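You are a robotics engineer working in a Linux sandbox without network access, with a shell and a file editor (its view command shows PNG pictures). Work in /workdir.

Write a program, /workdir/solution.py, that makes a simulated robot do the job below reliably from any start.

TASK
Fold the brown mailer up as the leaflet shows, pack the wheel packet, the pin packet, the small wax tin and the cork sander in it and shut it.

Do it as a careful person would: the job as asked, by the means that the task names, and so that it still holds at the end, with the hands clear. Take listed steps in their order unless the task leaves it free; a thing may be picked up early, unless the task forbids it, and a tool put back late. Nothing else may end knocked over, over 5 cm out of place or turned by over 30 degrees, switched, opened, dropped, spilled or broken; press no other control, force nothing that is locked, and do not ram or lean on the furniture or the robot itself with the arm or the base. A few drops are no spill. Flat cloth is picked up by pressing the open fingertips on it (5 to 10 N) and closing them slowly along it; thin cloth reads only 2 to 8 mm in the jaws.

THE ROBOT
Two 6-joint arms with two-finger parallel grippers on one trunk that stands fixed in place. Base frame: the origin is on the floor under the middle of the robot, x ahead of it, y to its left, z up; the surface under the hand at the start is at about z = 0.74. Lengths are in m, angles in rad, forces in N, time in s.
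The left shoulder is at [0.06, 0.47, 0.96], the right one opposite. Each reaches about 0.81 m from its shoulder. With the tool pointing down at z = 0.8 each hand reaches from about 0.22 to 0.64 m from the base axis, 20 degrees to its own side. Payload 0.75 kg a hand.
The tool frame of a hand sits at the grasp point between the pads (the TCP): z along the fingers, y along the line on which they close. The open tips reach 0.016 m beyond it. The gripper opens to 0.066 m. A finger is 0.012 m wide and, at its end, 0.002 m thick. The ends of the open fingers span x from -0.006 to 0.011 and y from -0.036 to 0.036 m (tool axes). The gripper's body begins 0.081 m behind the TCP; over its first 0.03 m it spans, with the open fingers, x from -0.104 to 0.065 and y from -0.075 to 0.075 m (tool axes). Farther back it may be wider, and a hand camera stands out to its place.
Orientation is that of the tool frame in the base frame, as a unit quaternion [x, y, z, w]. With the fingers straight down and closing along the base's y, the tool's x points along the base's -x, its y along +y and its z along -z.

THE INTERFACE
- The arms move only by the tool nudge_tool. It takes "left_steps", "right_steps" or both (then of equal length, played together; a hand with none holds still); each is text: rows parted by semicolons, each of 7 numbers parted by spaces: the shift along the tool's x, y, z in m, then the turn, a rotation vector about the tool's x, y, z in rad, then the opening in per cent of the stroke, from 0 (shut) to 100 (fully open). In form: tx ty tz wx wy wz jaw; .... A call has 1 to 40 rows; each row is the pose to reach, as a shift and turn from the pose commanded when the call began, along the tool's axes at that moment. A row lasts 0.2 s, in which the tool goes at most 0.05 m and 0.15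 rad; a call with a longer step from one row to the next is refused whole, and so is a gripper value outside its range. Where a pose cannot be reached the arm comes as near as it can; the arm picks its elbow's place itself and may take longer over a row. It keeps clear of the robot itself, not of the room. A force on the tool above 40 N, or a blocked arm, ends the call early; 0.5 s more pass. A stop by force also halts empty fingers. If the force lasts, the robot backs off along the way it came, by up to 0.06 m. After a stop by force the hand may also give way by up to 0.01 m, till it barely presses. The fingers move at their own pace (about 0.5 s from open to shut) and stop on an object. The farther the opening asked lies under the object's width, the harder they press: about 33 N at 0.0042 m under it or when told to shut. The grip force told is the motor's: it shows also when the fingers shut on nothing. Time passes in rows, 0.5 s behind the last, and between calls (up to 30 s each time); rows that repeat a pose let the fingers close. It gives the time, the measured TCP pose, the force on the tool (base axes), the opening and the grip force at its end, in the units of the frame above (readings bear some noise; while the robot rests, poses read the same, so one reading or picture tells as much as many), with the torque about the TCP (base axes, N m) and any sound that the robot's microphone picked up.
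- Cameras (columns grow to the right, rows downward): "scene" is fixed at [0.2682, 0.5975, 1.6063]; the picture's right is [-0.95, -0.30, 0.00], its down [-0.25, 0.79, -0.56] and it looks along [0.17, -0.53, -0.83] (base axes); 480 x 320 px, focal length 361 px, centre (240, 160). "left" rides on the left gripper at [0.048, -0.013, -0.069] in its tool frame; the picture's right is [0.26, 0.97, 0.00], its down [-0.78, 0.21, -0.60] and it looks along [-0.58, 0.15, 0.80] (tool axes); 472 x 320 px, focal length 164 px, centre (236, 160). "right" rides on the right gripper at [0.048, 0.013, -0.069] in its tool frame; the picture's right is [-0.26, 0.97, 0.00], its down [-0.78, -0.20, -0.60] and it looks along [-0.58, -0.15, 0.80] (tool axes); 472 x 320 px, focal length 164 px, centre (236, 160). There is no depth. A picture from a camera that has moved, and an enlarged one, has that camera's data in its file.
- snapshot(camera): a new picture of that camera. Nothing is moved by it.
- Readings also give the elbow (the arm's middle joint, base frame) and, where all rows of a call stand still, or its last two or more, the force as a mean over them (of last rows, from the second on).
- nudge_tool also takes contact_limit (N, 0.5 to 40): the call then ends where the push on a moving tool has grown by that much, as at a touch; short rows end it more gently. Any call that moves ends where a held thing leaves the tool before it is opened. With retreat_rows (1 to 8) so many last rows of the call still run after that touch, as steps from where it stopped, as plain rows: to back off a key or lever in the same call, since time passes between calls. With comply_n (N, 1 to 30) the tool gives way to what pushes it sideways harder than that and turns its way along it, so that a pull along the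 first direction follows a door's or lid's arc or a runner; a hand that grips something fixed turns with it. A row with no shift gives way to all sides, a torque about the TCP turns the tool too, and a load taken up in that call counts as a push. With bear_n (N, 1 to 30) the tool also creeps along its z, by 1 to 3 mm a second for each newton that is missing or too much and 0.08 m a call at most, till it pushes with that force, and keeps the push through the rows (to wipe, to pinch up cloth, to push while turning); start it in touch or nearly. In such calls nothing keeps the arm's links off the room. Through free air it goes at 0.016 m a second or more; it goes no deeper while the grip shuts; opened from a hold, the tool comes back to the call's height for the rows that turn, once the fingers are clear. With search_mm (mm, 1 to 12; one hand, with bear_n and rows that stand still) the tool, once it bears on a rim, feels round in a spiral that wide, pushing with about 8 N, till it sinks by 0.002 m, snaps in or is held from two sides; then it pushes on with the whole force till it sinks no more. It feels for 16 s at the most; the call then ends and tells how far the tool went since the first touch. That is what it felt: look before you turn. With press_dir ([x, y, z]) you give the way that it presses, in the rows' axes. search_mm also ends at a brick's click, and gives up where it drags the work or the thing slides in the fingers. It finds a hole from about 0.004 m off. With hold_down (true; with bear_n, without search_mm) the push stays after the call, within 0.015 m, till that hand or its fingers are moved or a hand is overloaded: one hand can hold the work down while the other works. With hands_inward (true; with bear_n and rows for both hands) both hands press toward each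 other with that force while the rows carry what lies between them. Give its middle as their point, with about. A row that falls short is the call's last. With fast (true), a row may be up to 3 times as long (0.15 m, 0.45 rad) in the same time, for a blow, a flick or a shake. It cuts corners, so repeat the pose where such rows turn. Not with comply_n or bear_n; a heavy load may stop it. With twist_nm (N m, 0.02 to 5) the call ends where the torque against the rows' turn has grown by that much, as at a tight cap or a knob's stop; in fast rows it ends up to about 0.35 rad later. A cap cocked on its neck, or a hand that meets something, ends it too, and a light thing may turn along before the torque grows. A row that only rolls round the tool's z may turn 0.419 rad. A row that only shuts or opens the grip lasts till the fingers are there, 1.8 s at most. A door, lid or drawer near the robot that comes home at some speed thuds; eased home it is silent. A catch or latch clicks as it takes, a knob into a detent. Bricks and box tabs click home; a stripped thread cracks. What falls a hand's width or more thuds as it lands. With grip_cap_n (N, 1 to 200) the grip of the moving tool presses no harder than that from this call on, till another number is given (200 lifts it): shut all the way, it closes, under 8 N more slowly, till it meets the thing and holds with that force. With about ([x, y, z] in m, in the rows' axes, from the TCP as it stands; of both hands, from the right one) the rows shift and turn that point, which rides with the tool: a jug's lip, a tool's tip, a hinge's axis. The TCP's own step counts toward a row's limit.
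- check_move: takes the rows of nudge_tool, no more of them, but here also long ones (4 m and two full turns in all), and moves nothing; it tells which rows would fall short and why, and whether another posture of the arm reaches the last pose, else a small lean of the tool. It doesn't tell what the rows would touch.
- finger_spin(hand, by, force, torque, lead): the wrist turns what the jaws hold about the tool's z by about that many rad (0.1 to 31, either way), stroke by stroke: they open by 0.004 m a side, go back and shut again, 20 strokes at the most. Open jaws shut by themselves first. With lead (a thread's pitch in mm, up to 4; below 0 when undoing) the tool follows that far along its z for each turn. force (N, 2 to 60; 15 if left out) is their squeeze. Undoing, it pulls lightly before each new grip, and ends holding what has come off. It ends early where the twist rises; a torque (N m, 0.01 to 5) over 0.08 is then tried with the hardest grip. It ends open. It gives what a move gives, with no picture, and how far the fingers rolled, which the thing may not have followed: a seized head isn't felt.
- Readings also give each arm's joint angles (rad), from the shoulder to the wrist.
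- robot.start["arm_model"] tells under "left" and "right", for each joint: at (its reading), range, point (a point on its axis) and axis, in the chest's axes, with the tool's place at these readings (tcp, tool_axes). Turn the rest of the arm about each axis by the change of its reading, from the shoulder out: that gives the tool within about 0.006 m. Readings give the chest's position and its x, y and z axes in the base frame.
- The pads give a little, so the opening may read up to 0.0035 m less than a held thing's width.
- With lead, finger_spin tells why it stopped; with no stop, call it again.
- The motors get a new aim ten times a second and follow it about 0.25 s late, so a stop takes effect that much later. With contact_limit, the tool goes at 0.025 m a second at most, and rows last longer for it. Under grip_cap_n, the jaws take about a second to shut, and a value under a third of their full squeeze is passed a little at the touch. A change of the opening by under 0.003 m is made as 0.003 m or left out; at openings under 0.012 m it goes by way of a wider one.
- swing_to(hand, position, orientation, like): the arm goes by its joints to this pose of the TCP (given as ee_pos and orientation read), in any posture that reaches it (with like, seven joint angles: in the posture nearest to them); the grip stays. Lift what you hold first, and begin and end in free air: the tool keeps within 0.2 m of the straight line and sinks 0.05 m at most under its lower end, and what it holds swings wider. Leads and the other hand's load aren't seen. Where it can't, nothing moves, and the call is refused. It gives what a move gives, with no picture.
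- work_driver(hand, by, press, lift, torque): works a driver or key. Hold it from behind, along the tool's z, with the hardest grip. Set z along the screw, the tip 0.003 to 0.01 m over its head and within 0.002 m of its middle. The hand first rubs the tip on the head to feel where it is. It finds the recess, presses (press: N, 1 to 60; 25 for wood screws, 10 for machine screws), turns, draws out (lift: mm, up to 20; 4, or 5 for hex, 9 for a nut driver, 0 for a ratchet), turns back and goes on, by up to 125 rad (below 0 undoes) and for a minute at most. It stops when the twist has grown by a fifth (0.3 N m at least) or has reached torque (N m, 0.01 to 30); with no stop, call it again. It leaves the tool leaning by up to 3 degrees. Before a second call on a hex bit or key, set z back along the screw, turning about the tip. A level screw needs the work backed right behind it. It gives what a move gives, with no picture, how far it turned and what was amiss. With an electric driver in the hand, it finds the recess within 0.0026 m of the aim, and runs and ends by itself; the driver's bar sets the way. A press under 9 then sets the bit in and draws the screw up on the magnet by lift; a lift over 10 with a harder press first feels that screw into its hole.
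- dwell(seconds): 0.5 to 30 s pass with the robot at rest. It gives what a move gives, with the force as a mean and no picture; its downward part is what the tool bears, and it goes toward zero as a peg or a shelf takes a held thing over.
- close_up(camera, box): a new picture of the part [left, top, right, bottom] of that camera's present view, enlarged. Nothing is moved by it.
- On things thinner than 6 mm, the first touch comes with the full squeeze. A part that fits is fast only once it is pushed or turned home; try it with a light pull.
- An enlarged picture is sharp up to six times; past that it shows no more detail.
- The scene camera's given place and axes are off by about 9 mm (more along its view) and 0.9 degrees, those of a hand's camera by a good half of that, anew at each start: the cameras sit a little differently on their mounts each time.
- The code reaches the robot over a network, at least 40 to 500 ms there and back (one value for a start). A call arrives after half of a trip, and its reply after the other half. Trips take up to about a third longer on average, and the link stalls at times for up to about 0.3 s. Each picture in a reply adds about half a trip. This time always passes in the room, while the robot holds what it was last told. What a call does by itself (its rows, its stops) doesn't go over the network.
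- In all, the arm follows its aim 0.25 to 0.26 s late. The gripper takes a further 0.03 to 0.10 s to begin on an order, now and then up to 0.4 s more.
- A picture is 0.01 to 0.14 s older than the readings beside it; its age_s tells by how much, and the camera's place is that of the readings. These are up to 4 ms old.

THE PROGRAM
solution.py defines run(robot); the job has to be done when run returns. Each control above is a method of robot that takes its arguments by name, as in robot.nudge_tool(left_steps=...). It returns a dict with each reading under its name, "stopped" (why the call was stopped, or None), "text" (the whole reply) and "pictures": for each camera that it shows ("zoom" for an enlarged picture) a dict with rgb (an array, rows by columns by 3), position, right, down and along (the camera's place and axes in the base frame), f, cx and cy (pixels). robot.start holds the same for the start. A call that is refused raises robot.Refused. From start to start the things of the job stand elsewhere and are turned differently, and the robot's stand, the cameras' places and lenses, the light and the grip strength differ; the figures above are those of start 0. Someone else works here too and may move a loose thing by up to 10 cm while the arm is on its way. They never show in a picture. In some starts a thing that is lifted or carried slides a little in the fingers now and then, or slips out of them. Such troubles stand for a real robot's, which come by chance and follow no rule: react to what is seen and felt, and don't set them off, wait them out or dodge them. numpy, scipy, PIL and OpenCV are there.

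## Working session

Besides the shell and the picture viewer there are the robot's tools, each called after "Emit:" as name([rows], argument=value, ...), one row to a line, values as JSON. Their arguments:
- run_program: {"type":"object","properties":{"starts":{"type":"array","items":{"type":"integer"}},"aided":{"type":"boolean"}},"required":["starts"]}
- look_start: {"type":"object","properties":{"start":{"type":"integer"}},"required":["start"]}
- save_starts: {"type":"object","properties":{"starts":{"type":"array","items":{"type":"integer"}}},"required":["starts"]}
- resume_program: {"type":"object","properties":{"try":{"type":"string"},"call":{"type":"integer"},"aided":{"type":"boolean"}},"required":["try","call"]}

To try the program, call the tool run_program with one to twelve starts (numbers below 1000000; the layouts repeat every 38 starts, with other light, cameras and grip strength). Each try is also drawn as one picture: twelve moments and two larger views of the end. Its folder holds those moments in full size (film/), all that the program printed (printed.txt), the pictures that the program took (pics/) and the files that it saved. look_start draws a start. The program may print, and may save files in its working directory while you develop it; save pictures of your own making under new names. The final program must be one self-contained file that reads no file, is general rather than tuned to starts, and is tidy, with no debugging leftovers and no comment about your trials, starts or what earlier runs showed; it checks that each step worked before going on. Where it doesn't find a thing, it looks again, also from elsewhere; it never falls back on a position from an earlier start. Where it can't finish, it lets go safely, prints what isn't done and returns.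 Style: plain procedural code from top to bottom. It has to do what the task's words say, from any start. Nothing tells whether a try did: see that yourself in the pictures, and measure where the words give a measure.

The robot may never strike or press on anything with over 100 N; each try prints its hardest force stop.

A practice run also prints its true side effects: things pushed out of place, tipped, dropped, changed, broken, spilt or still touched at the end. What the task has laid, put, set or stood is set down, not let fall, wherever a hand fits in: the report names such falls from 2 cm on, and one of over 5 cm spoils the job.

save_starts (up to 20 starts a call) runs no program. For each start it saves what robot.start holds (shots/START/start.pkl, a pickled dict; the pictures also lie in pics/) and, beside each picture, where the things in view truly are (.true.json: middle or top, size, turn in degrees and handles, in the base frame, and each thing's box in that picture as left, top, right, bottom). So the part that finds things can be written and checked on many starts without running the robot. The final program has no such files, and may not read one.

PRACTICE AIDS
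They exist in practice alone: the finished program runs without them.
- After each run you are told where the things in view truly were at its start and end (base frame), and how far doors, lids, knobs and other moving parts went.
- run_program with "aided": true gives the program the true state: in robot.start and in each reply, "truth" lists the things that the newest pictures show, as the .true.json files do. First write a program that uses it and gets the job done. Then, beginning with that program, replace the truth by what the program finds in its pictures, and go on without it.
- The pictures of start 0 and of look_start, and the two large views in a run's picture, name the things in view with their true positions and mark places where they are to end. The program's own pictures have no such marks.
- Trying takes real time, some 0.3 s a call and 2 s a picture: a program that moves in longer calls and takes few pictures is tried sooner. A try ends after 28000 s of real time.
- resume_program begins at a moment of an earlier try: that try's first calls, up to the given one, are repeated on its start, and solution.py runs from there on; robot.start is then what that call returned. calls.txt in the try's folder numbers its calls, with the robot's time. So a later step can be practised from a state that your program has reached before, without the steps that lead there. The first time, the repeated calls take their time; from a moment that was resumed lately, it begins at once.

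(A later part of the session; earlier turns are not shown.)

```bash
cd /workdir && wc -l src/*.py
```

```text
  206 src/arm.py
   95 src/dbg.py
   50 src/goods.py
   56 src/head.py
   52 src/kin.py
  138 src/lid.py
   67 src/main.py
   14 src/mk.py
  107 src/mock.py
   64 src/model.py
  123 src/pack.py
  218 src/roam.py
  204 src/sight.py
  405 src/work.py
 1799 total
```

```bash
cd /workdir && cat src/head.py src/work.py
```

```text
"""Fold the roll-end mailer, pack the four goods in it and shut it.

Both arms are first calibrated on the flat blank. From then on a model of the mailer is fitted to the left hand's
pictures after each move. The left hand folds; the right one holds the mailer down and fetches the goods.
"""
import re

import cv2
import numpy as np
from scipy.ndimage import map_coordinates
from scipy.spatial import cKDTree
from scipy.spatial.transform import Rotation as Rot

UP = np.array([0, 0, 1.0])
S = {}  # what is known of the robot


class Trouble(Exception):
    pass


def unit(v):
    v = np.asarray(v, float)
    return v / np.linalg.norm(v)


def rotv(v):
    return cv2.Rodrigues(np.asarray(v, float).reshape(3, 1))[0]


def yawed(degrees):
    return rotv(UP * np.radians(degrees))


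def turn_of(R):
    return Rot.from_matrix(R).as_rotvec()


def frame(z, y):
    """Tool axes with the fingers along z, closing as nearly as may be along y."""
    z = unit(z)
    y = unit(np.asarray(y, float) - z * np.dot(y, z))
    return np.column_stack([np.cross(y, z), y, z])


def leaning(way, tilt):
    """The direction that is tilted from straight down toward a level way."""
    return unit(np.asarray(way) * [1, 1, 0]) * np.sin(np.radians(tilt)) - UP * np.cos(np.radians(tilt))


def stages(table, n):
    """The rows of a table from its second on, with n steps from each to the next."""
    table = np.array(table, float)
    return [a + (b - a) * k / n for a, b in zip(table, table[1:]) for k in range(1, n + 1)]


# ---------------------------------------------------------------- handling the card

def named(panel, su):
    """The panel on the side su: -1 is the mailer's left, 1 its right."""
    return panel + ('R' if su > 0 else 'L')


def on_panel(panel, at, angles, off=0):
    """The point off mm beyond a panel's outer face."""
    M, t = fold(angles)[panel]
    return W(*(M @ [*at, -off] + t))


def panel_pose(hold, angles, jaw=0):
    """The fingers on both faces of a panel; hold is its name, a place and a heading on it, and the hand's way round."""
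    panel, at, heading, sign = hold
    M = fold(angles)[panel][0]
    return on_panel(panel, at, angles, -CARD / 2), frame(D(*(M @ unit([*heading, 0]))), sign * D(*M[:, 2])), jaw


def toward(azimuth, tilt, su):
    """Tool axes, camera on top, for fingers tilted toward an azimuth (0 inward from the side su, 90 toward the lid)."""
    way = D(-su * np.cos(np.radians(azimuth)), np.sin(np.radians(azimuth)), 0)
    return frame(leaning(way, tilt), np.cross(way, UP))


def approach(pose, out, rise=0.04):
    """Bring the left hand to a pose, the last stretch straight from out."""
    P, R, jaw = pose
    travel('left', P + out + UP * rise, R, jaw)
    for share, step in ((1, 0.015), (0.45, 0.008), (0, 0.008)):
        go('left', P + out * share, step=step, learn=True)
    if np.linalg.norm(P - tip('left')) > 0.0015:
        go('left', P)


def pinch(thickness):
    if abs(grip('left', 0) - thickness) > 0.6 * thickness:
        raise Trouble('the fingers missed the card')


def lead(points):
    """Lead the card that the left hand grips."""
    if not follow('left', points, holding=True):
        raise Trouble('the card slipped from the fingers')


def let_go(jaw, back=0.05):
    grip('left', jaw)
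    away('left', -aim('left')[1][:, 2] * back)


def carry(x, y, yaw, **options):
    """Move the left hand so that the mailer slides with it to this place and heading."""
    (P, R), start = aim('left'), W(0, 0, 0)
    shift, turn = [x, y, TABLE] - start, (yaw - BOX['yaw'] + 180) % 360 - 180
    points = [(start + shift * s + yawed(turn * s) @ (P - start), yawed(turn * s) @ R, S['left']['jaw']) for s in np.arange(1, 9) / 8]
    held = follow('left', points, 0.01, 0.05, holding=True, **options)
    turn = np.degrees(turn_of(aim('left')[1] @ R.T)[2])
    BOX['x'], BOX['y'], _ = aim('left')[0] + yawed(turn) @ (start - P)
    BOX['yaw'] += turn
    if not held:
        raise Trouble('the mailer slipped from the fingers')


def stands_at(x, y, yaw, near=0.015, degrees=6):
    return np.hypot(BOX['x'] - x, BOX['y'] - y) < near and abs((BOX['yaw'] - yaw + 180) % 360 - 180) < degrees


def hold_down(su, at=(84, -14), jaw=50, loose=()):
    """Pin the side su with the right hand's open fingertips: on its finished wall, or where it lies flat."""
    if S['right']['pressing'] and S['hold'] == (su, at):
        return
    lift_off('right')
    S['hold'] = su, at
    if BOX[named('outer', su)] > 45:
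        P, R = W(su * at[0], at[1], 60), toward(0, 45, su)
    else:
        P, jaw = W(su * 188, 0, CARD), 66
        out = P - shoulder('right')
        R = frame(leaning(out, np.interp(np.hypot(*out[:2]), [0.55, 0.64, 0.72], [5, 28, 47])), np.cross(UP, out))
    travel('left', W(-su * 130, -60, 170), aim('left')[1], S['left']['jaw'])
    travel('right', P + UP * 0.06 + D(su * 0.03, 0, 0), R, jaw)
    land('right', P)
    press('right', 20 if jaw == 66 else 16, hold_down=True)
    look(*loose, su=-su)


# ---------------------------------------------------------------- front and back walls

def slide_blank(x):
    """Draw the flat blank to where the left arm has room round it: first aside, then square."""
    for tries in range(7):
        if stands_at(x, 0.33, -85, 0.025, 10):
            return
        spots = [W(u, v, CARD) for u, v in ((-186, 0), (-122, 0), (-40, 0), (-40, 165))]
        P = min(spots, key=lambda P: abs(np.hypot(*(P - shoulder('left'))[:2]) - 0.38) + (P[0] < 0.275))
        travel('left', P + UP * 0.05, handy('left', P, -UP, D(0, 1, 0)), 66)
        land('left', P)
        S['left']['pressing'] = True
        aside = BOX['y'] < 0.29
        carry(x, 0.33, BOX['yaw'] if aside else -85, bear_n=6 + 1.5 * tries)
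        away('left', UP * 0.06)
        look()
    raise Trouble('the blank would not slide into place')


def pinch_roll(ear, sv, failures):
    """Raise a flat ear a little: one fingertip presses behind its crease, the other takes its edge, and the hand rolls."""
    roll, squeeze, give = (34, 5 + failures % 3, 7) if BOX[ear] < 8 else (40, 3 + failures % 3, 10)
    inward, pivot = D(1, 0, 0), W(-81.8, sv * 80, CARD)
    R = handy('left', pivot, -UP, inward)

    def pose(angle, jaw=66):
        M = rotv(D(0, np.radians(angle), 0))
        return pivot - M @ inward * STROKE / 2, M @ R, jaw

    def heights(angle, force):
        bear('left', [pose(angle)] * 3, force)
        return finger('left', -inward)[2], finger('left', inward)[2]

    P, tilted, _ = pose(-5)
    travel('left', P + UP * 0.06, tilted, 66)
    grip('left', 66, squeeze)
    land('left', P + UP * 0.003)
    pivot += aim('left')[0] - P
    table, angle = heights(-5, 12)[0], 0.5
    outer, inner = heights(angle, 12)
    step = inner - table
    if step > 0.0015:
        for _ in range(4):
            miss = outer - inner + step - 0.0007 + 0.0003 * (failures % 2)  # the outer fingertip is to skim the table
            if abs(miss) < 0.00025:
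                break
            angle -= np.clip(0.8 * np.degrees(miss / STROKE), -1.5, 1.5)
            outer, inner = heights(angle, 14)
        gap = grip('left', 43.6, squeeze)
        if gap > 47:
            bear('left', [pose(angle + (roll - angle) * (k / 36) ** 1.6, gap - give) for k in range(1, 37)], 10)
            BOX[ear] += 12
            away('left', UP * 0.008)
            grip('left', 66)
            P, level, _ = pose(5)
            go('left', P + UP * 0.04, level, step=0.006)
    away('left', UP * 0.03)


def take_ear(hold, angles, jaw):
    P, R, _ = panel_pose(hold, angles)
    P[2] = max(P[2], TABLE + 0.009 + jaw / 2000 * abs(R[2, 1]))  # the lower finger must not skim the table
    approach((P, R, jaw), -unit(R[:, 2] * [1, 1, 0]) * 0.035, 0.05)
    pinch(CARD)


def bend(hold, wall, path):
    """Lead the gripped ear through pairs of angles, its wall's and its own."""
    for a, b in zip(path, path[1:]):
        steps = stages([a, b], int(np.abs(np.subtract(a, b)).max() / 4) + 1)
        lead([panel_pose(hold, {wall: w, hold[0]: e}) for w, e in steps])
        BOX[wall], BOX[hold[0]] = b


def crease_ear(wall, ear, sv, station):
    """Take the raised ear by its faces, set the blank straight by it, and crease it well."""
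    hold, level = (ear, (-118, sv * 82), (1, 0), -1), BOX[wall]
    take_ear(hold, {wall: level, ear: 42}, 40)
    carry(*station)
    bend(hold, wall, [(level, 42), (level, 118), (level, 62)])
    let_go(24)
    BOX[ear] = 57


def lift_wall(wall, ear, sv, station):
    """Lever the wall up by its ear, and far enough over that it stays upright."""
    start = BOX[wall], BOX[ear]
    hold = ear, (-104, sv * (97 if BOX[wall] < 45 else 102)), (0.85, -sv * 0.53), sv  # a deep grip to raise it, a long lever to bend it
    take_ear(hold, BOX, 24)
    path = [pair for pair in ((10, 46), (28, 31), (50, 14), (90, 0)) if pair[0] > start[0] + 5]
    bend(hold, wall, [start] + path[:-1])
    carry(*station)
    bend(hold, wall, [(BOX[wall], BOX[ear]), (90, 0), (125, -25), (145, -50)])
    P, R, _ = panel_pose(hold, {wall: 155, ear: -58})
    for k, force in enumerate((16, 22, 24)):  # dragged the way that the wall folds, the table's friction helps
        bear('left', [(P + D(0, -sv * 0.001 * (8 * k + i), 0), R, 0) for i in range(8)], force)
    settle('left')
    BOX['x'], BOX['y'], _ = W(0, -sv * 16, 0)
    bend(hold, wall, [(145, -50), (125, -25), (97, 0)])
    let_go(24, 0.07)
    BOX[wall] = 83


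def raise_wall(wall, flat_station, half_station):
    sv, ear = (1, 'earB') if wall == 'back' else (-1, 'earF')
    enough, failures = 87, 0
    for _ in range(20):
        if BOX[wall] > enough:
            return
        if BOX[ear + 'L'] + 0.8 * BOX[wall] > 47 or BOX[wall] > 45:
            lift_wall(wall, ear + 'L', sv, half_station)
            enough -= 2.5
            look(wall, ear + 'L', ear + 'R')
            continue
        before = BOX[ear + 'L']
        if before > 21:
            crease_ear(wall, ear + 'L', sv, flat_station)
        else:
            pinch_roll(ear + 'L', sv, failures)
        look(ear + 'L')
        failures = 0 if BOX[ear + 'L'] > before + 5 else failures + 1
    raise Trouble('the %s wall would not stand' % wall)


# ---------------------------------------------------------------- ears and side walls

def back_ear_pose(su, angle):
    """The shut fingertips behind the back ear."""
    ear = named('earB', su)
    P = on_panel(ear, (su * 130, 72), {'back': BOX['back'], ear: angle}, 4.5)
    return P, toward(np.interp(angle, [70, 160], [0, 65]), np.interp(angle, [30, 90], [44, 38]), su), 0


def front_ear_pose(su, angle):
    """One fingertip outside the front wall, the other outside its ear."""
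    ear = named('earF', su)
    angles, off = {'front': BOX['front'], ear: angle}, 9 * np.cos(np.radians(angle / 2))
    a = on_panel('front', (su * np.interp(angle, [60, 115], [75, 51]), -86), angles, 1.4 * off)
    b = on_panel(ear, (su * 131, -86), angles, off)
    return (a + b) / 2, frame(leaning(D(0, 1, 0), np.interp(angle, [0, 120], [12, 0])), b - a), np.linalg.norm(a - b) * 1000


def fold_ears(su):
    back, front = named('earB', su), named('earF', su)
    for _ in range(4):
        if min(BOX[back], BOX[front]) > 72:
            return
        hold_down(-su, loose=(back, front))
        if BOX[back] <= 72:
            start = min(BOX[back], 0) - 15
            approach(back_ear_pose(su, start), D(su * 0.05, -0.05 * np.tan(np.radians(start)), 0.04))
            follow('left', [back_ear_pose(su, e) for e in [*np.arange(start, 166, 5), *range(150, 69, -10)]])
            away('left', -aim('left')[1][:, 2] * 0.07)
            BOX[back] = 85
        if BOX[front] <= 72:
            start = min(BOX[front], 0) - 5
            approach(front_ear_pose(su, start), D(0, -0.012, 0), 0.06)
            follow('left', [front_ear_pose(su, e) for e in [*np.arange(start, 167, 4), *range(150, 69, -10)]])
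            away('left', UP * 0.07)
            BOX[front] = 86
        look(back, front, su=su)
    raise Trouble('the ears would not stay in')


def tipped_pose(su, wall, angle, drop=0):
    """The grip on the front wall while the mailer is tipped over its crease on the side su."""
    P, R, _ = panel_pose(('front', (-su * 30, -100), (su * 0.64, 0.77), 1), {'front': wall})
    M, pivot = rotv(D(0, su * np.radians(angle), 0)), W(su * 93.3, 0, CARD / 2)
    return pivot + M @ (P - pivot) - UP * drop, M @ R, 0


def start_side(su, station):
    """Tip the mailer onto its side, so that the table creases the outer wall and a finger gets under it."""
    outer = named('outer', su)
    for _ in range(4):
        if BOX[outer] > 20 and stands_at(*station):
            return
        park('right')
        look(su=su)
        wall = BOX['front']
        P, R, _ = tipped_pose(su, wall, 0)
        approach((P, R, 40), -R[:, 2] * 0.04)
        pinch(CARD)
        if BOX[outer] <= 20:
            lead([tipped_pose(su, wall, e, 0.002 * min(1, e / 20)) for e in range(4, 81, 4)])
            BOX[outer] = 35
            lead([tipped_pose(su, wall, e) for e in range(76, -1, -4)])
        lead([tipped_pose(su, 91, 0)])
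        carry(*station)
        let_go(26)
        look(outer, su=su)
    raise Trouble('the outer wall would not rise')


def set_upright(su):
    """Bring the back wall upright by its ear, so that the ear lies low enough for the side wall to roll over it."""
    hold = named('earB', su), (su * 118, 97), (-su * 0.55, -0.83), -su
    P, R, _ = panel_pose(hold, BOX)
    approach((P, R, 30), -R[:, 2] * 0.04)
    pinch(CARD)
    bend(hold, 'back', [(BOX['back'], BOX[hold[0]]), (96, 88), (90, 88)])
    let_go(24)


WRAP = [  # outer wall, top strip, inner wall; the hand's lean toward the front; its place on the inner wall
    (11, 0, 0, 15, 25, 42), (50, 2, 2, 18, 28, 42), (75, 4, 4, 22, 32, 42), (90, 14, 12, 26, 36, 42),
    (90, 45, 12, 32, 40, 42), (90, 65, 12, 38, 42, 42), (90, 90, 15, 42, 42, 40), (90, 90, 45, 45, 42, 38)]


def astride(su, inner_tip, tilt, lean, gap, jaw):
    """The hand over the side wall with its inner fingertip at a place of the mailer's frame."""
    tilt, lean = np.radians([tilt, lean])
    y, z = np.array([-su * np.cos(tilt), 0, np.sin(tilt)]), np.array([-su * np.sin(tilt), np.tan(lean), -np.cos(tilt)])
    return W(*(inner_tip - y * gap / 2)), frame(D(*z), D(*y) * -su), jaw


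def wrap_pose(su, outer, top, inner, lean, v, r):
    """One fingertip on the inner wall, the other finger behind the outer wall."""
    side = [named(panel, su) for panel in ('outer', 'top', 'inner')]
    curl = max(0, BOX[side[1]] + BOX[side[2]] - 12 - top - inner)  # left by an earlier roll
    outer = max(outer, BOX[side[0]] - 15)
    tilt = np.interp(outer + top + inner + curl, [83, 116, 147, 167, 195, 225], [48, 46, 40, 32, 18, 2])
    M, t = fold(dict(zip(side, (outer, top, inner + curl))))[side[2]]
    b = M @ [su * (158 + r), v, 0] + t
    gap = (96 + 58 * np.cos(np.radians(outer)) - su * b[0]) / np.cos(np.radians(tilt)) + np.interp(inner, [12, 55], [10, 0])
    return astride(su, b, tilt, lean, np.clip(gap, 12, 66), np.clip(gap, 12, 66))


def squeeze_pose(su, tilt, lean, z, spare):
    """The fingers on both faces of the double wall, spare mm wider than it."""
    shut = 9 + max(0, (60 - z) * np.tan(np.radians(-tilt - 7.5)))
    return astride(su, np.array([su * 85.5, 42, z]), tilt, lean, shut - spare, shut + spare)


def roll_side(su):
    """Raise the outer wall and roll the inner wall over the ears."""
    approach(wrap_pose(su, *WRAP[0]), D(su * 0.035, 0, 0.007), 0.06)
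    follow('left', [wrap_pose(su, *row) for row in stages(WRAP, 5)])
    BOX.update({named('outer', su): 90, named('top', su): 80, named('inner', su): 100})


def squeeze_side(su):
    """Squeeze the double wall shut, so tilted that the inner finger lifts the tabs over the base; then rock it down."""
    clicks = S['clicks']
    follow('left', [squeeze_pose(su, -11, 45, 25, 15)], 0.004, 0.04)
    grip('left', S['left']['jaw'], 20)
    follow('left', [squeeze_pose(su, -11, 45, 25 + (15 - spare) / 4, spare) for spare in range(14, -5, -1)])
    grip('left', 0, 20)
    rock = [(*squeeze_pose(su, tilt, 50 + tilt / 2, 28, 0)[:2], 0) for tilt in range(-11, 4)]
    follow('left', rock)
    for k, push in enumerate((12, 18, 18, 22, 22, 24, 24)):  # rocking inward, the inner finger draws its wall down
        press('left', push, rock[::-1] if k % 2 == 0 else rock)
        if S['clicks'] > clicks:
            break
    grip('left', 24)
    away('left', UP * 0.07 - aim('left')[1][:, 2] * 0.03)


def press_tabs(su, v):
    P = W(su * 89, v, 62)
    travel('left', P + UP * 0.05, handy('left', P, leaning(D(0, 1, 0), 5 + max(0, v + 30)), D(0, 1, 0)), 0)
    land('left', P)
    for force in (12, 22):
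        press('left', force)
    away('left', UP * 0.06)


def finish_side(su, station):
    """Roll the side wall over and press it until both tabs have clicked into the base."""
    outer, inner = named('outer', su), named('inner', su)
    clicks = S.setdefault(named('clicks', su), S['clicks'])
    for tries in range(8):
        if S['clicks'] >= clicks + 2:
            break
        if tries:
            look(outer, inner, su=su)
        if BOX[outer] <= 75 and not stands_at(*station, 0.025, 9):
            start_side(su, station)
        hold_down(-su)
        if BOX[outer] <= 75:
            if BOX['back'] < 82:
                set_upright(su)
            roll_side(su)
            squeeze_side(su)
        elif tries % 3:
            press_tabs(su, 25 * (tries % 3) - 55)
        else:
            approach(squeeze_pose(su, 0, 45, 28, 40), UP * 0.05, 0.02)
            squeeze_side(su)
    else:
        raise Trouble('the tabs would not click home')
    LOCKED.update(['front', 'back'], [named(panel, su) for panel in ('outer', 'top', 'inner', 'earF', 'earB')])
    BOX.update(dict.fromkeys(LOCKED, 89.5))
    look(su=su)
    hold_down(-su)
    press_tabs(su, -30)
    look(su=su)


def move_mailer(su, *stations):
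    """Slide the mailer through the stations by its finished wall on the side su."""
    for _ in range(4):
        if stands_at(*stations[-1]):
            return
        park('right')
        look(su=su)
        approach((W(su * 90, -18, 34), frame(leaning(D(0, 1, 0), 6), D(1, 0, 0)), 36), UP * 0.04)
        pinch(9)
        for station in stations:
            if station is stations[-1] or not stands_at(*stations[-1], 1, 100):
                carry(*station)
        grip('left', 36)
        away('left', UP * 0.07)
        look(su=su)
    raise Trouble('the mailer would not slide into place')
```

```bash
cd /workdir && cat src/kin.py src/arm.py src/model.py src/main.py
```

```text
# ---------------------------------------------------------------- the arms



SIDE = {'left': 1, 'right': -1}
UPPER, FORE, HAND, BEND = 0.3059, 0.2999, 0.1999, 0.1962


def shoulder(h):
    return np.array([0.06, 0.47 * SIDE[h], 0.96])


def joints(h, p, R):
    """Joint angles (six) for a TCP pose, or None when the wrist is out of reach."""
    w = p - HAND * R[:, 2] - shoulder(h)
    d = np.linalg.norm(w)
    if not 0.1 < d < UPPER + FORE - 0.001:
        return None
    az = np.arctan2(w[1], w[0])
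    line = np.arctan2(np.hypot(w[0], w[1]), w[2])
    upper = line - np.arccos((UPPER ** 2 + d * d - FORE ** 2) / (2 * UPPER * d))
    fore = line + np.arccos((FORE ** 2 + d * d - UPPER ** 2) / (2 * FORE * d))
    M = (rotv([0, 0, az]) @ rotv([0, fore, 0])).T @ R
    roll, pitch, spin = np.arctan2(M[1, 2], M[0, 2]), np.arccos(np.clip(M[2, 2], -1, 1)), np.arctan2(M[2, 1], -M[2, 0])
    k = -SIDE[h]
    return np.array([k * az, upper - BEND, fore - upper + BEND, k * roll, pitch, k * spin])


def pose_of(h, q):
    k = -SIDE[h]
    A = rotv([0, 0, k * q[0]])
    F = A @ rotv([0, q[1] + q[2], 0])
    R = F @ rotv([0, 0, k * q[3]]) @ rotv([0, q[4], 0]) @ rotv([0, 0, k * q[5]])
    return shoulder(h) + UPPER * (A @ rotv([0, q[1] + BEND, 0]))[:, 2] + FORE * F[:, 2] + HAND * R[:, 2], R


def jacobian(h, q):
    """Rows: TCP shift and turn (base axes) for a turn of each joint."""
    p, R = pose_of(h, q)
    J = np.zeros((6, 6))
    for j in range(6):
        p1, R1 = pose_of(h, q + 1e-6 * np.eye(6)[j])
        M = R1 @ R.T
        J[:, j] = np.r_[p1 - p, M[2, 1], M[0, 2], M[1, 0]] / 1e-6
    return J


def weight(q):
    """Gravity's moment on the shoulder, in kg m."""
    return 0.741 * np.sin(q[1] + BEND) + 0.453 * np.sin(q[1] + q[2]) + 0.09 * np.sin(q[1] + q[2] + q[4] * np.cos(q[3]))


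TIP = np.array([0.0025, 0, 0.016])
STIFF = np.array([250.0, 265, 227, 30, 100, 30])  # of the joints, in N m per rad
STROKE = 0.066


def note_readings(reply):
    for h in SIDE:
        if h + '_ee_pos' in reply:
            a = S[h]
            a['p'] = np.array(reply[h + '_ee_pos'])
            a['R'] = Rot.from_quat(reply[h + '_orientation']).as_matrix()
            a['q'] = np.delete(reply[h + '_joint angles'], 2)
            a['q'][:3] += np.linalg.lstsq(jacobian(h, a['q'])[:3, :3], a['p'] - pose_of(h, a['q'])[0], rcond=0.05)[0]
            a['f'] = np.array(reply.get(h + '_mean force', reply[h + '_ft_force']))
            a['gap'] = reply[h + '_finger_gap']
    return reply


def call(name, **args):
    try:
        reply = getattr(S['robot'], name)(**args)
    except S['robot'].Refused as refusal:
        raise Trouble('%s was refused: %s' % (name, refusal))
    S['clicks'] += sum(row.count('click') for row in reply['text'].split('\n') if row.startswith('heard'))
    return note_readings(reply)


def tip_pose(h, q):
    """Where the fingertips truly are at these joint readings."""
    p, R = pose_of(h, q + S[h]['off'])
    return p + R @ TIP, R


def tip(h):
    return tip_pose(h, S[h]['q'])[0]


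def finger(h, way):
    """The tip of the finger that lies toward this way."""
    P, R = tip_pose(h, S[h]['q'])
    return P + R[:, 1] * np.sign(R[:, 1] @ way) * S[h]['gap'] / 2


def aim(h):
    return tip_pose(h, S[h]['want'])


def reading_for(h, P, R):
    q = joints(h, P - R @ TIP, R)
    return None if q is None else q - S[h]['off']


def easy(h, P, R):
    """Whether the arm takes this pose well inside its joints' ranges."""
    q = reading_for(h, P, R)
    return q is not None and 0.3 < q[4] < 2.1 and abs(q[3]) < 2.7 and abs(q[5]) < 2.9 and q[1] < 1.15 and 0.4 < q[2] < 2.68


def handy(h, P, z, y):
    """Tool axes along z and y, turned the way round that twists the wrist less."""
    ways = [frame(z, y), frame(z, -y)]
    twists = [reading_for(h, P, R) for R in ways]
    return ways[int(np.argmin([9 if q is None else abs(q[5]) for q in twists]))]


def lag(h, q, way):
    """How far the command must lead each joint as it moves this way (-1 to 1) against its friction."""
    load, trim = weight(q), S[h]['trim']
    friction = np.array([0.003, 0.003 + 0.019 * load, 0.007, 0.003, 0.005, 0.003])
    return way * friction + np.array([0, -0.026 * load, -0.004, 0, 0, 0]) + np.where(way > 0, trim[0], trim[1]) * np.abs(way)


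def settle(h):
    """Command the pose that the arm reads, so that the command is known again."""
    a = S[h]
    a['cmd'], a['want'], a['pressing'] = (a['p'], a['R']), a['q'].copy(), False
    call('swing_to', hand=h, position=a['p'].tolist(), orientation=Rot.from_matrix(a['R']).as_quat().tolist())


def spaced(p, R, points, step, turn):
    """The way from a pose straight through points, each (place, axes, opening in mm), in steps of at most this size."""
    steps = []
    for p1, R1, jaw in points:
        w = turn_of(R.T @ R1)
        n = max(1, int(np.ceil(max(np.linalg.norm(p1 - p) / step, np.linalg.norm(w) / turn) - 1e-6)))
        steps += [(p + (p1 - p) * k / n, R @ rotv(w * k / n), jaw) for k in range(1, n + 1)]
        p, R = p1, R1
    return steps


def line(h, points, step=0.03, turn=0.1):
    """Joint rows that take the fingertips straight through the points."""
    rows = [(reading_for(h, P, R), jaw) for P, R, jaw in spaced(*aim(h), points, step, turn)]
    if any(q is None for q, _ in rows):
        raise Trouble('the %s arm cannot reach %s' % (h, np.round(points[-1][0], 3)))
    return rows


def sweep(h, q0, q1):
    """Joint angles on the way from q0 to q1, all turning evenly."""
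    n = int(max(np.abs(q1 - q0).max() / 0.1, np.abs((q1 - q0)[[1, 2, 4]].sum()) / 0.1,
                np.linalg.norm(pose_of(h, q1)[0] - pose_of(h, q0)[0]) / 0.035)) + 1
    return stages([q0, q1], n)


def percent(jaw):
    return np.clip(jaw / 10 / STROKE, 0, 100)


def play(h, rows, holding=False, learn=False, push=0, **options):
    """Play joint rows. Where the robot stops because a thing leaves the fingers, go on; or, if it was to be held, give False."""
    a = S[h]
    start, last, steps, stops = a['q'], a['q'], [], 0
    for q, jaw in rows:
        a['way'], last = np.clip(a['way'] + (q - last) / 0.0015, -1, 1), q
        steps.append((*pose_of(h, q + lag(h, q, a['way']) - (jacobian(h, q)[2] * push / STIFF if push else 0)), jaw))
    while steps:
        (p0, R0), steps = a['cmd'], spaced(*a['cmd'], steps, 0.048, 0.145)
        turns = [turn_of(R0.T @ R) for _, R, _ in steps[:40]]
        n = next((k for k, w in enumerate(turns) if np.linalg.norm(w) > 2.8), len(turns))
        text = ';'.join(' '.join('%.6f' % x for x in [*(R0.T @ (p - p0)), *w, percent(jaw)]) for (p, _, jaw), w in zip(steps[:n], turns))
        a['cmd'], a['jaw'] = steps[n - 1][:2], steps[n - 1][2]
        reply = call('nudge_tool', **{h + '_steps': text}, **options)
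        if reply['stopped'] or 'out of reach' in reply['text']:
            settle(h)
            stops += 1
            if 'left the tool' not in str(reply['stopped']) or stops > 12:
                raise Trouble(reply['stopped'] or 'a move of the %s arm fell short' % h)
            if holding:
                return False
            n = min(int(re.search(r'row (\d+)', reply['stopped'])[1]), len(steps) - 1)
        steps = steps[n:]
    a['want'] = rows[-1][0]
    if learn:
        moved = (np.abs(a['way']) > 0.99) & ((a['q'] - start) * a['way'] > 0.004)
        miss = np.clip(a['want'] - a['q'], -0.01, 0.01) * moved
        a['trim'] += 0.6 * np.array([miss * (a['way'] > 0), miss * (a['way'] < 0)])
    return True


def follow(h, points, step=0.03, turn=0.1, **options):
    return play(h, line(h, points, step, turn), **options)


def go(h, P, R=None, jaw=None, **options):
    follow(h, [(P, aim(h)[1] if R is None else R, S[h]['jaw'] if jaw is None else jaw)], **options)


def away(h, shift):
    """Draw the hand off from what it touches."""
    go(h, aim(h)[0] + shift, step=0.015)
    if S[h]['pressing']:
        settle(h)


def bear(h, points, force, **options):
    """Follow the points while pushing straight down with this force."""
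    S[h]['pressing'] = True
    return follow(h, points, holding=True, bear_n=force, press_dir=(S[h]['cmd'][1].T @ -UP).tolist(), **options)


def press(h, force, points=None, **options):
    """As bear, by default on the spot, with the command leading each soft joint so that the fingers don't drag."""
    points = points or [(*aim(h), S[h]['jaw'])] * 7
    follow(h, points[:1] * 2, push=0.8 * force)
    bear(h, points, force, push=0.8 * force, **options)


def land(h, P, force=4):
    """Lower the fingertips onto whatever lies at P until they press lightly."""
    go(h, P + UP * 0.018, step=0.015, learn=True)
    go(h, P + UP * 0.006, step=0.006, learn=True)
    free = S[h]['f'][2]
    for z in np.arange(0.0045, -0.012, -0.0015):
        go(h, P + UP * z)
        if S[h]['f'][2] - free > force:
            return
    raise Trouble('the %s hand felt nothing where the mailer should be' % h)


def grip(h, jaw, force=200):
    """Move only the fingers; gives the gap in mm at which they come to rest."""
    S[h]['jaw'] = jaw
    for _ in range(4):
        gap = S[h]['gap']
        call('nudge_tool', **{h + '_steps': '0 0 0 0 0 0 %.1f' % percent(jaw)}, grip_cap_n=force)
        if abs(S[h]['gap'] - gap) < 0.001 or abs(S[h]['gap'] - jaw / 1000) < 0.001:
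            break
    return S[h]['gap'] * 1000


def begin(robot):
    S.update(robot=robot, clicks=0, edge=0.1)
    for h in SIDE:
        S[h] = dict(off=np.zeros(6), mount=np.zeros(6), way=np.zeros(6), trim=np.zeros((2, 6)), casts=[])
    note_readings(robot.start)
    for h in SIDE:
        a, picture = S[h], robot.start['pictures'][h]
        a['lens'] = a['R'].T @ (picture['position'] - a['p'])
        a['ray'] = a['R'].T @ unit(picture['along'] - 0.36 * picture['down'])  # passes just clear of the fingers
    call('dwell', seconds=0.5)
    for h in SIDE:
        settle(h)
        S[h]['jaw'] = S[h]['gap'] * 1000


# ---------------------------------------------------------------- the mailer

# The blank, in mm: u to the right, v toward the lid. Each panel: parent, a point on its crease, crease direction, outline.
CARD = 3.0
TABLE = 0.74


def mirrored(half):
    return half + [(-u, v) for u, v in half[::-1]]


PANELS = {
    'base': (None, None, None, mirrored([(93.3, -56.5), (93.3, 56.5)])),
    'front': ('base', (0, -56.5), (-1, 0), mirrored([(4.2, -104.6), (8.8, -108.6), (11, -114.8), (89.9, -114.8), (89.9, -56.5)])),
    'back': ('base', (0, 56.5), (1, 0), mirrored([(89.9, 56.5), (89.9, 114.4)])),
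    'lid': ('back', (0, 114.4), (1, 0), mirrored([(82.2, 114.4), (82.2, 224.6)])),
    'flap': ('lid', (0, 224.3), (1, 0), mirrored([(77.3, 224.6), (77.2, 254.2), (75.5, 262.9), (70.7, 270.4), (62.7, 275.2), (55, 276.7)])),
}
EAR = [(89.9, 59.6), (137.8, 59.7), (141.8, 63.7), (141.8, 96.7), (117.6, 110.6), (89.9, 112.5)]
for tag, sign in (('R', 1), ('L', -1)):
    for name, parent, crease, outline in (
            ('outer', 'base', 93.3, [(93.3, -56.9), (99, -57.8), (151.3, -57.8), (151.3, 57.8), (99, 57.8), (93.3, 56.9)]),
            ('top', 'outer' + tag, 151.3, [(151.3, -53.7), (158, -53.5), (158, 53.5), (151.3, 53.7)]),
            ('inner', 'top' + tag, 158, [(158, -53.5), (213.5, -50.6), (213.5, 50.6), (158, 53.5)]),
            ('earF', 'front', 89.9, [(u, -v) for u, v in EAR[::-1]]),
            ('earB', 'back', 89.9, EAR),
            ('wing', 'lid', 81.9, [(82.2, 117.5), (91.2, 119), (98.8, 123), (106.5, 129.3), (114.6, 138.8), (123.3, 150.9),
                                   (130.4, 163.7), (130.4, 200.8), (82.2, 217.6)])):
        PANELS[name + tag] = (parent, (sign * crease, 0), (0, -sign), [(sign * u, v) for u, v in outline[::sign]])
CREASES = list(PANELS)[1:]
BOX = dict.fromkeys(['x', 'y', 'yaw'] + CREASES, 0.0)  # its place, heading and crease angles (degrees)
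LOCKED = set()  # the creases that tabs hold square


def fold(angles):
    """Each panel's rotation and offset in the mailer's frame, for crease angles in degrees."""
    out = {}
    for name, (parent, at, axis, _) in PANELS.items():
        if parent is None:
            out[name] = np.eye(3), np.zeros(3)
            continue
        R0, t0 = out[parent]
        c, s = np.cos(np.radians(angles.get(name, 0))), np.sin(np.radians(angles.get(name, 0)))
        x, y = axis
        R = np.array([[c + x * x * (1 - c), 0, y * s], [0, c + y * y * (1 - c), -x * s], [-y * s, x * s, c]])
        p = np.array([at[0], at[1], CARD / 2])
        out[name] = R0 @ R, t0 + R0 @ (p - R @ p)
    return out


def box_frame():
    return np.array([BOX['x'], BOX['y'], TABLE]), yawed(BOX['yaw'])


def W(u, v, z):
    """A point of the mailer's frame, given in mm, in the base frame."""
    c, B = box_frame()
    return c + B @ np.array([u, v, z]) / 1000


def D(u, v, z):
    return box_frame()[1] @ np.array([u, v, z], float)


# ---------------------------------------------------------------- the job

def draw_back(h):
    if room(h, S[h]['q'], S[h]['jaw'], surroundings(h)) < 0.02:
        grip(h, min(66, S[h]['gap'] * 1000 + 12))
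        away(h, UP * 0.02 - aim(h)[1][:, 2] * 0.05)


def free_hands():
    """Let go of the card and take both hands out of the way."""
    for h in SIDE:
        for move in (settle, draw_back, park):
            try:
                move(h)
            except Trouble as trouble:
                print('While drawing the %s hand back: %s' % (h, trouble))


def steps():
    first, second, packing, last = (0.41, 0.31, -124), (0.39, 0.24, 75), (0.39, 0.34, 75), (0.40, 0.23, -88)
    x = np.clip(BOX['x'] - 0.03, 0.31, 0.39)  # drawn no nearer to the leaflet than it lay
    return [('slide the blank into place', slide_blank, x),
            ('raise the back wall', raise_wall, 'back', (x, 0.32, -88), (0.40, 0.31, -100)),
            ('raise the front wall', raise_wall, 'front', (0.40, 0.31, -112), (0.40, 0.31, -112)),
            ('fold the left ears in', fold_ears, -1),
            ('raise the left outer wall', start_side, -1, first),
            ('roll the left inner wall over', finish_side, -1, first),
            ('turn the mailer round', move_mailer, -1, (0.43, 0.30, 145), second),
            ('fold the right ears in', fold_ears, 1),
            ('raise the right outer wall', start_side, 1, second),
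            ('roll the right inner wall over', finish_side, 1, second),
            ('make room beside the mailer', move_mailer, 1, packing),
            *[('pack the ' + name, pack, name) for name in SPOTS],
            ('bring the mailer back', move_mailer, 1, second),
            ('fold the right wing', fold_wing, 1),
            ('turn the mailer back', move_mailer, -1, (0.43, 0.28, -10), last),
            ('fold the left wing', fold_wing, -1),
            ('fold the flap', crease_flap),
            ('shut the lid', shut_lid)]


def attempt(step, *args):
    """Do a step; after trouble, draw back, look again and go on from what is found."""
    for again in range(5):
        try:
            if again:
                look(*CREASES)
            step(*args)
            return True
        except Trouble as trouble:
            print('Trouble:', trouble)
            free_hands()
    return False


def run(robot):
    begin(robot)
    try:
        calibrate()
    except Trouble as trouble:
        print('Nothing is done:', trouble)
        return
    job = steps()
    while job and attempt(*job[0][1:]):
        job.pop(0)
    free_hands()
    print('Not done: ' + '; '.join(step[0] for step in job) if job else 'The mailer is folded, packed and shut.')
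```

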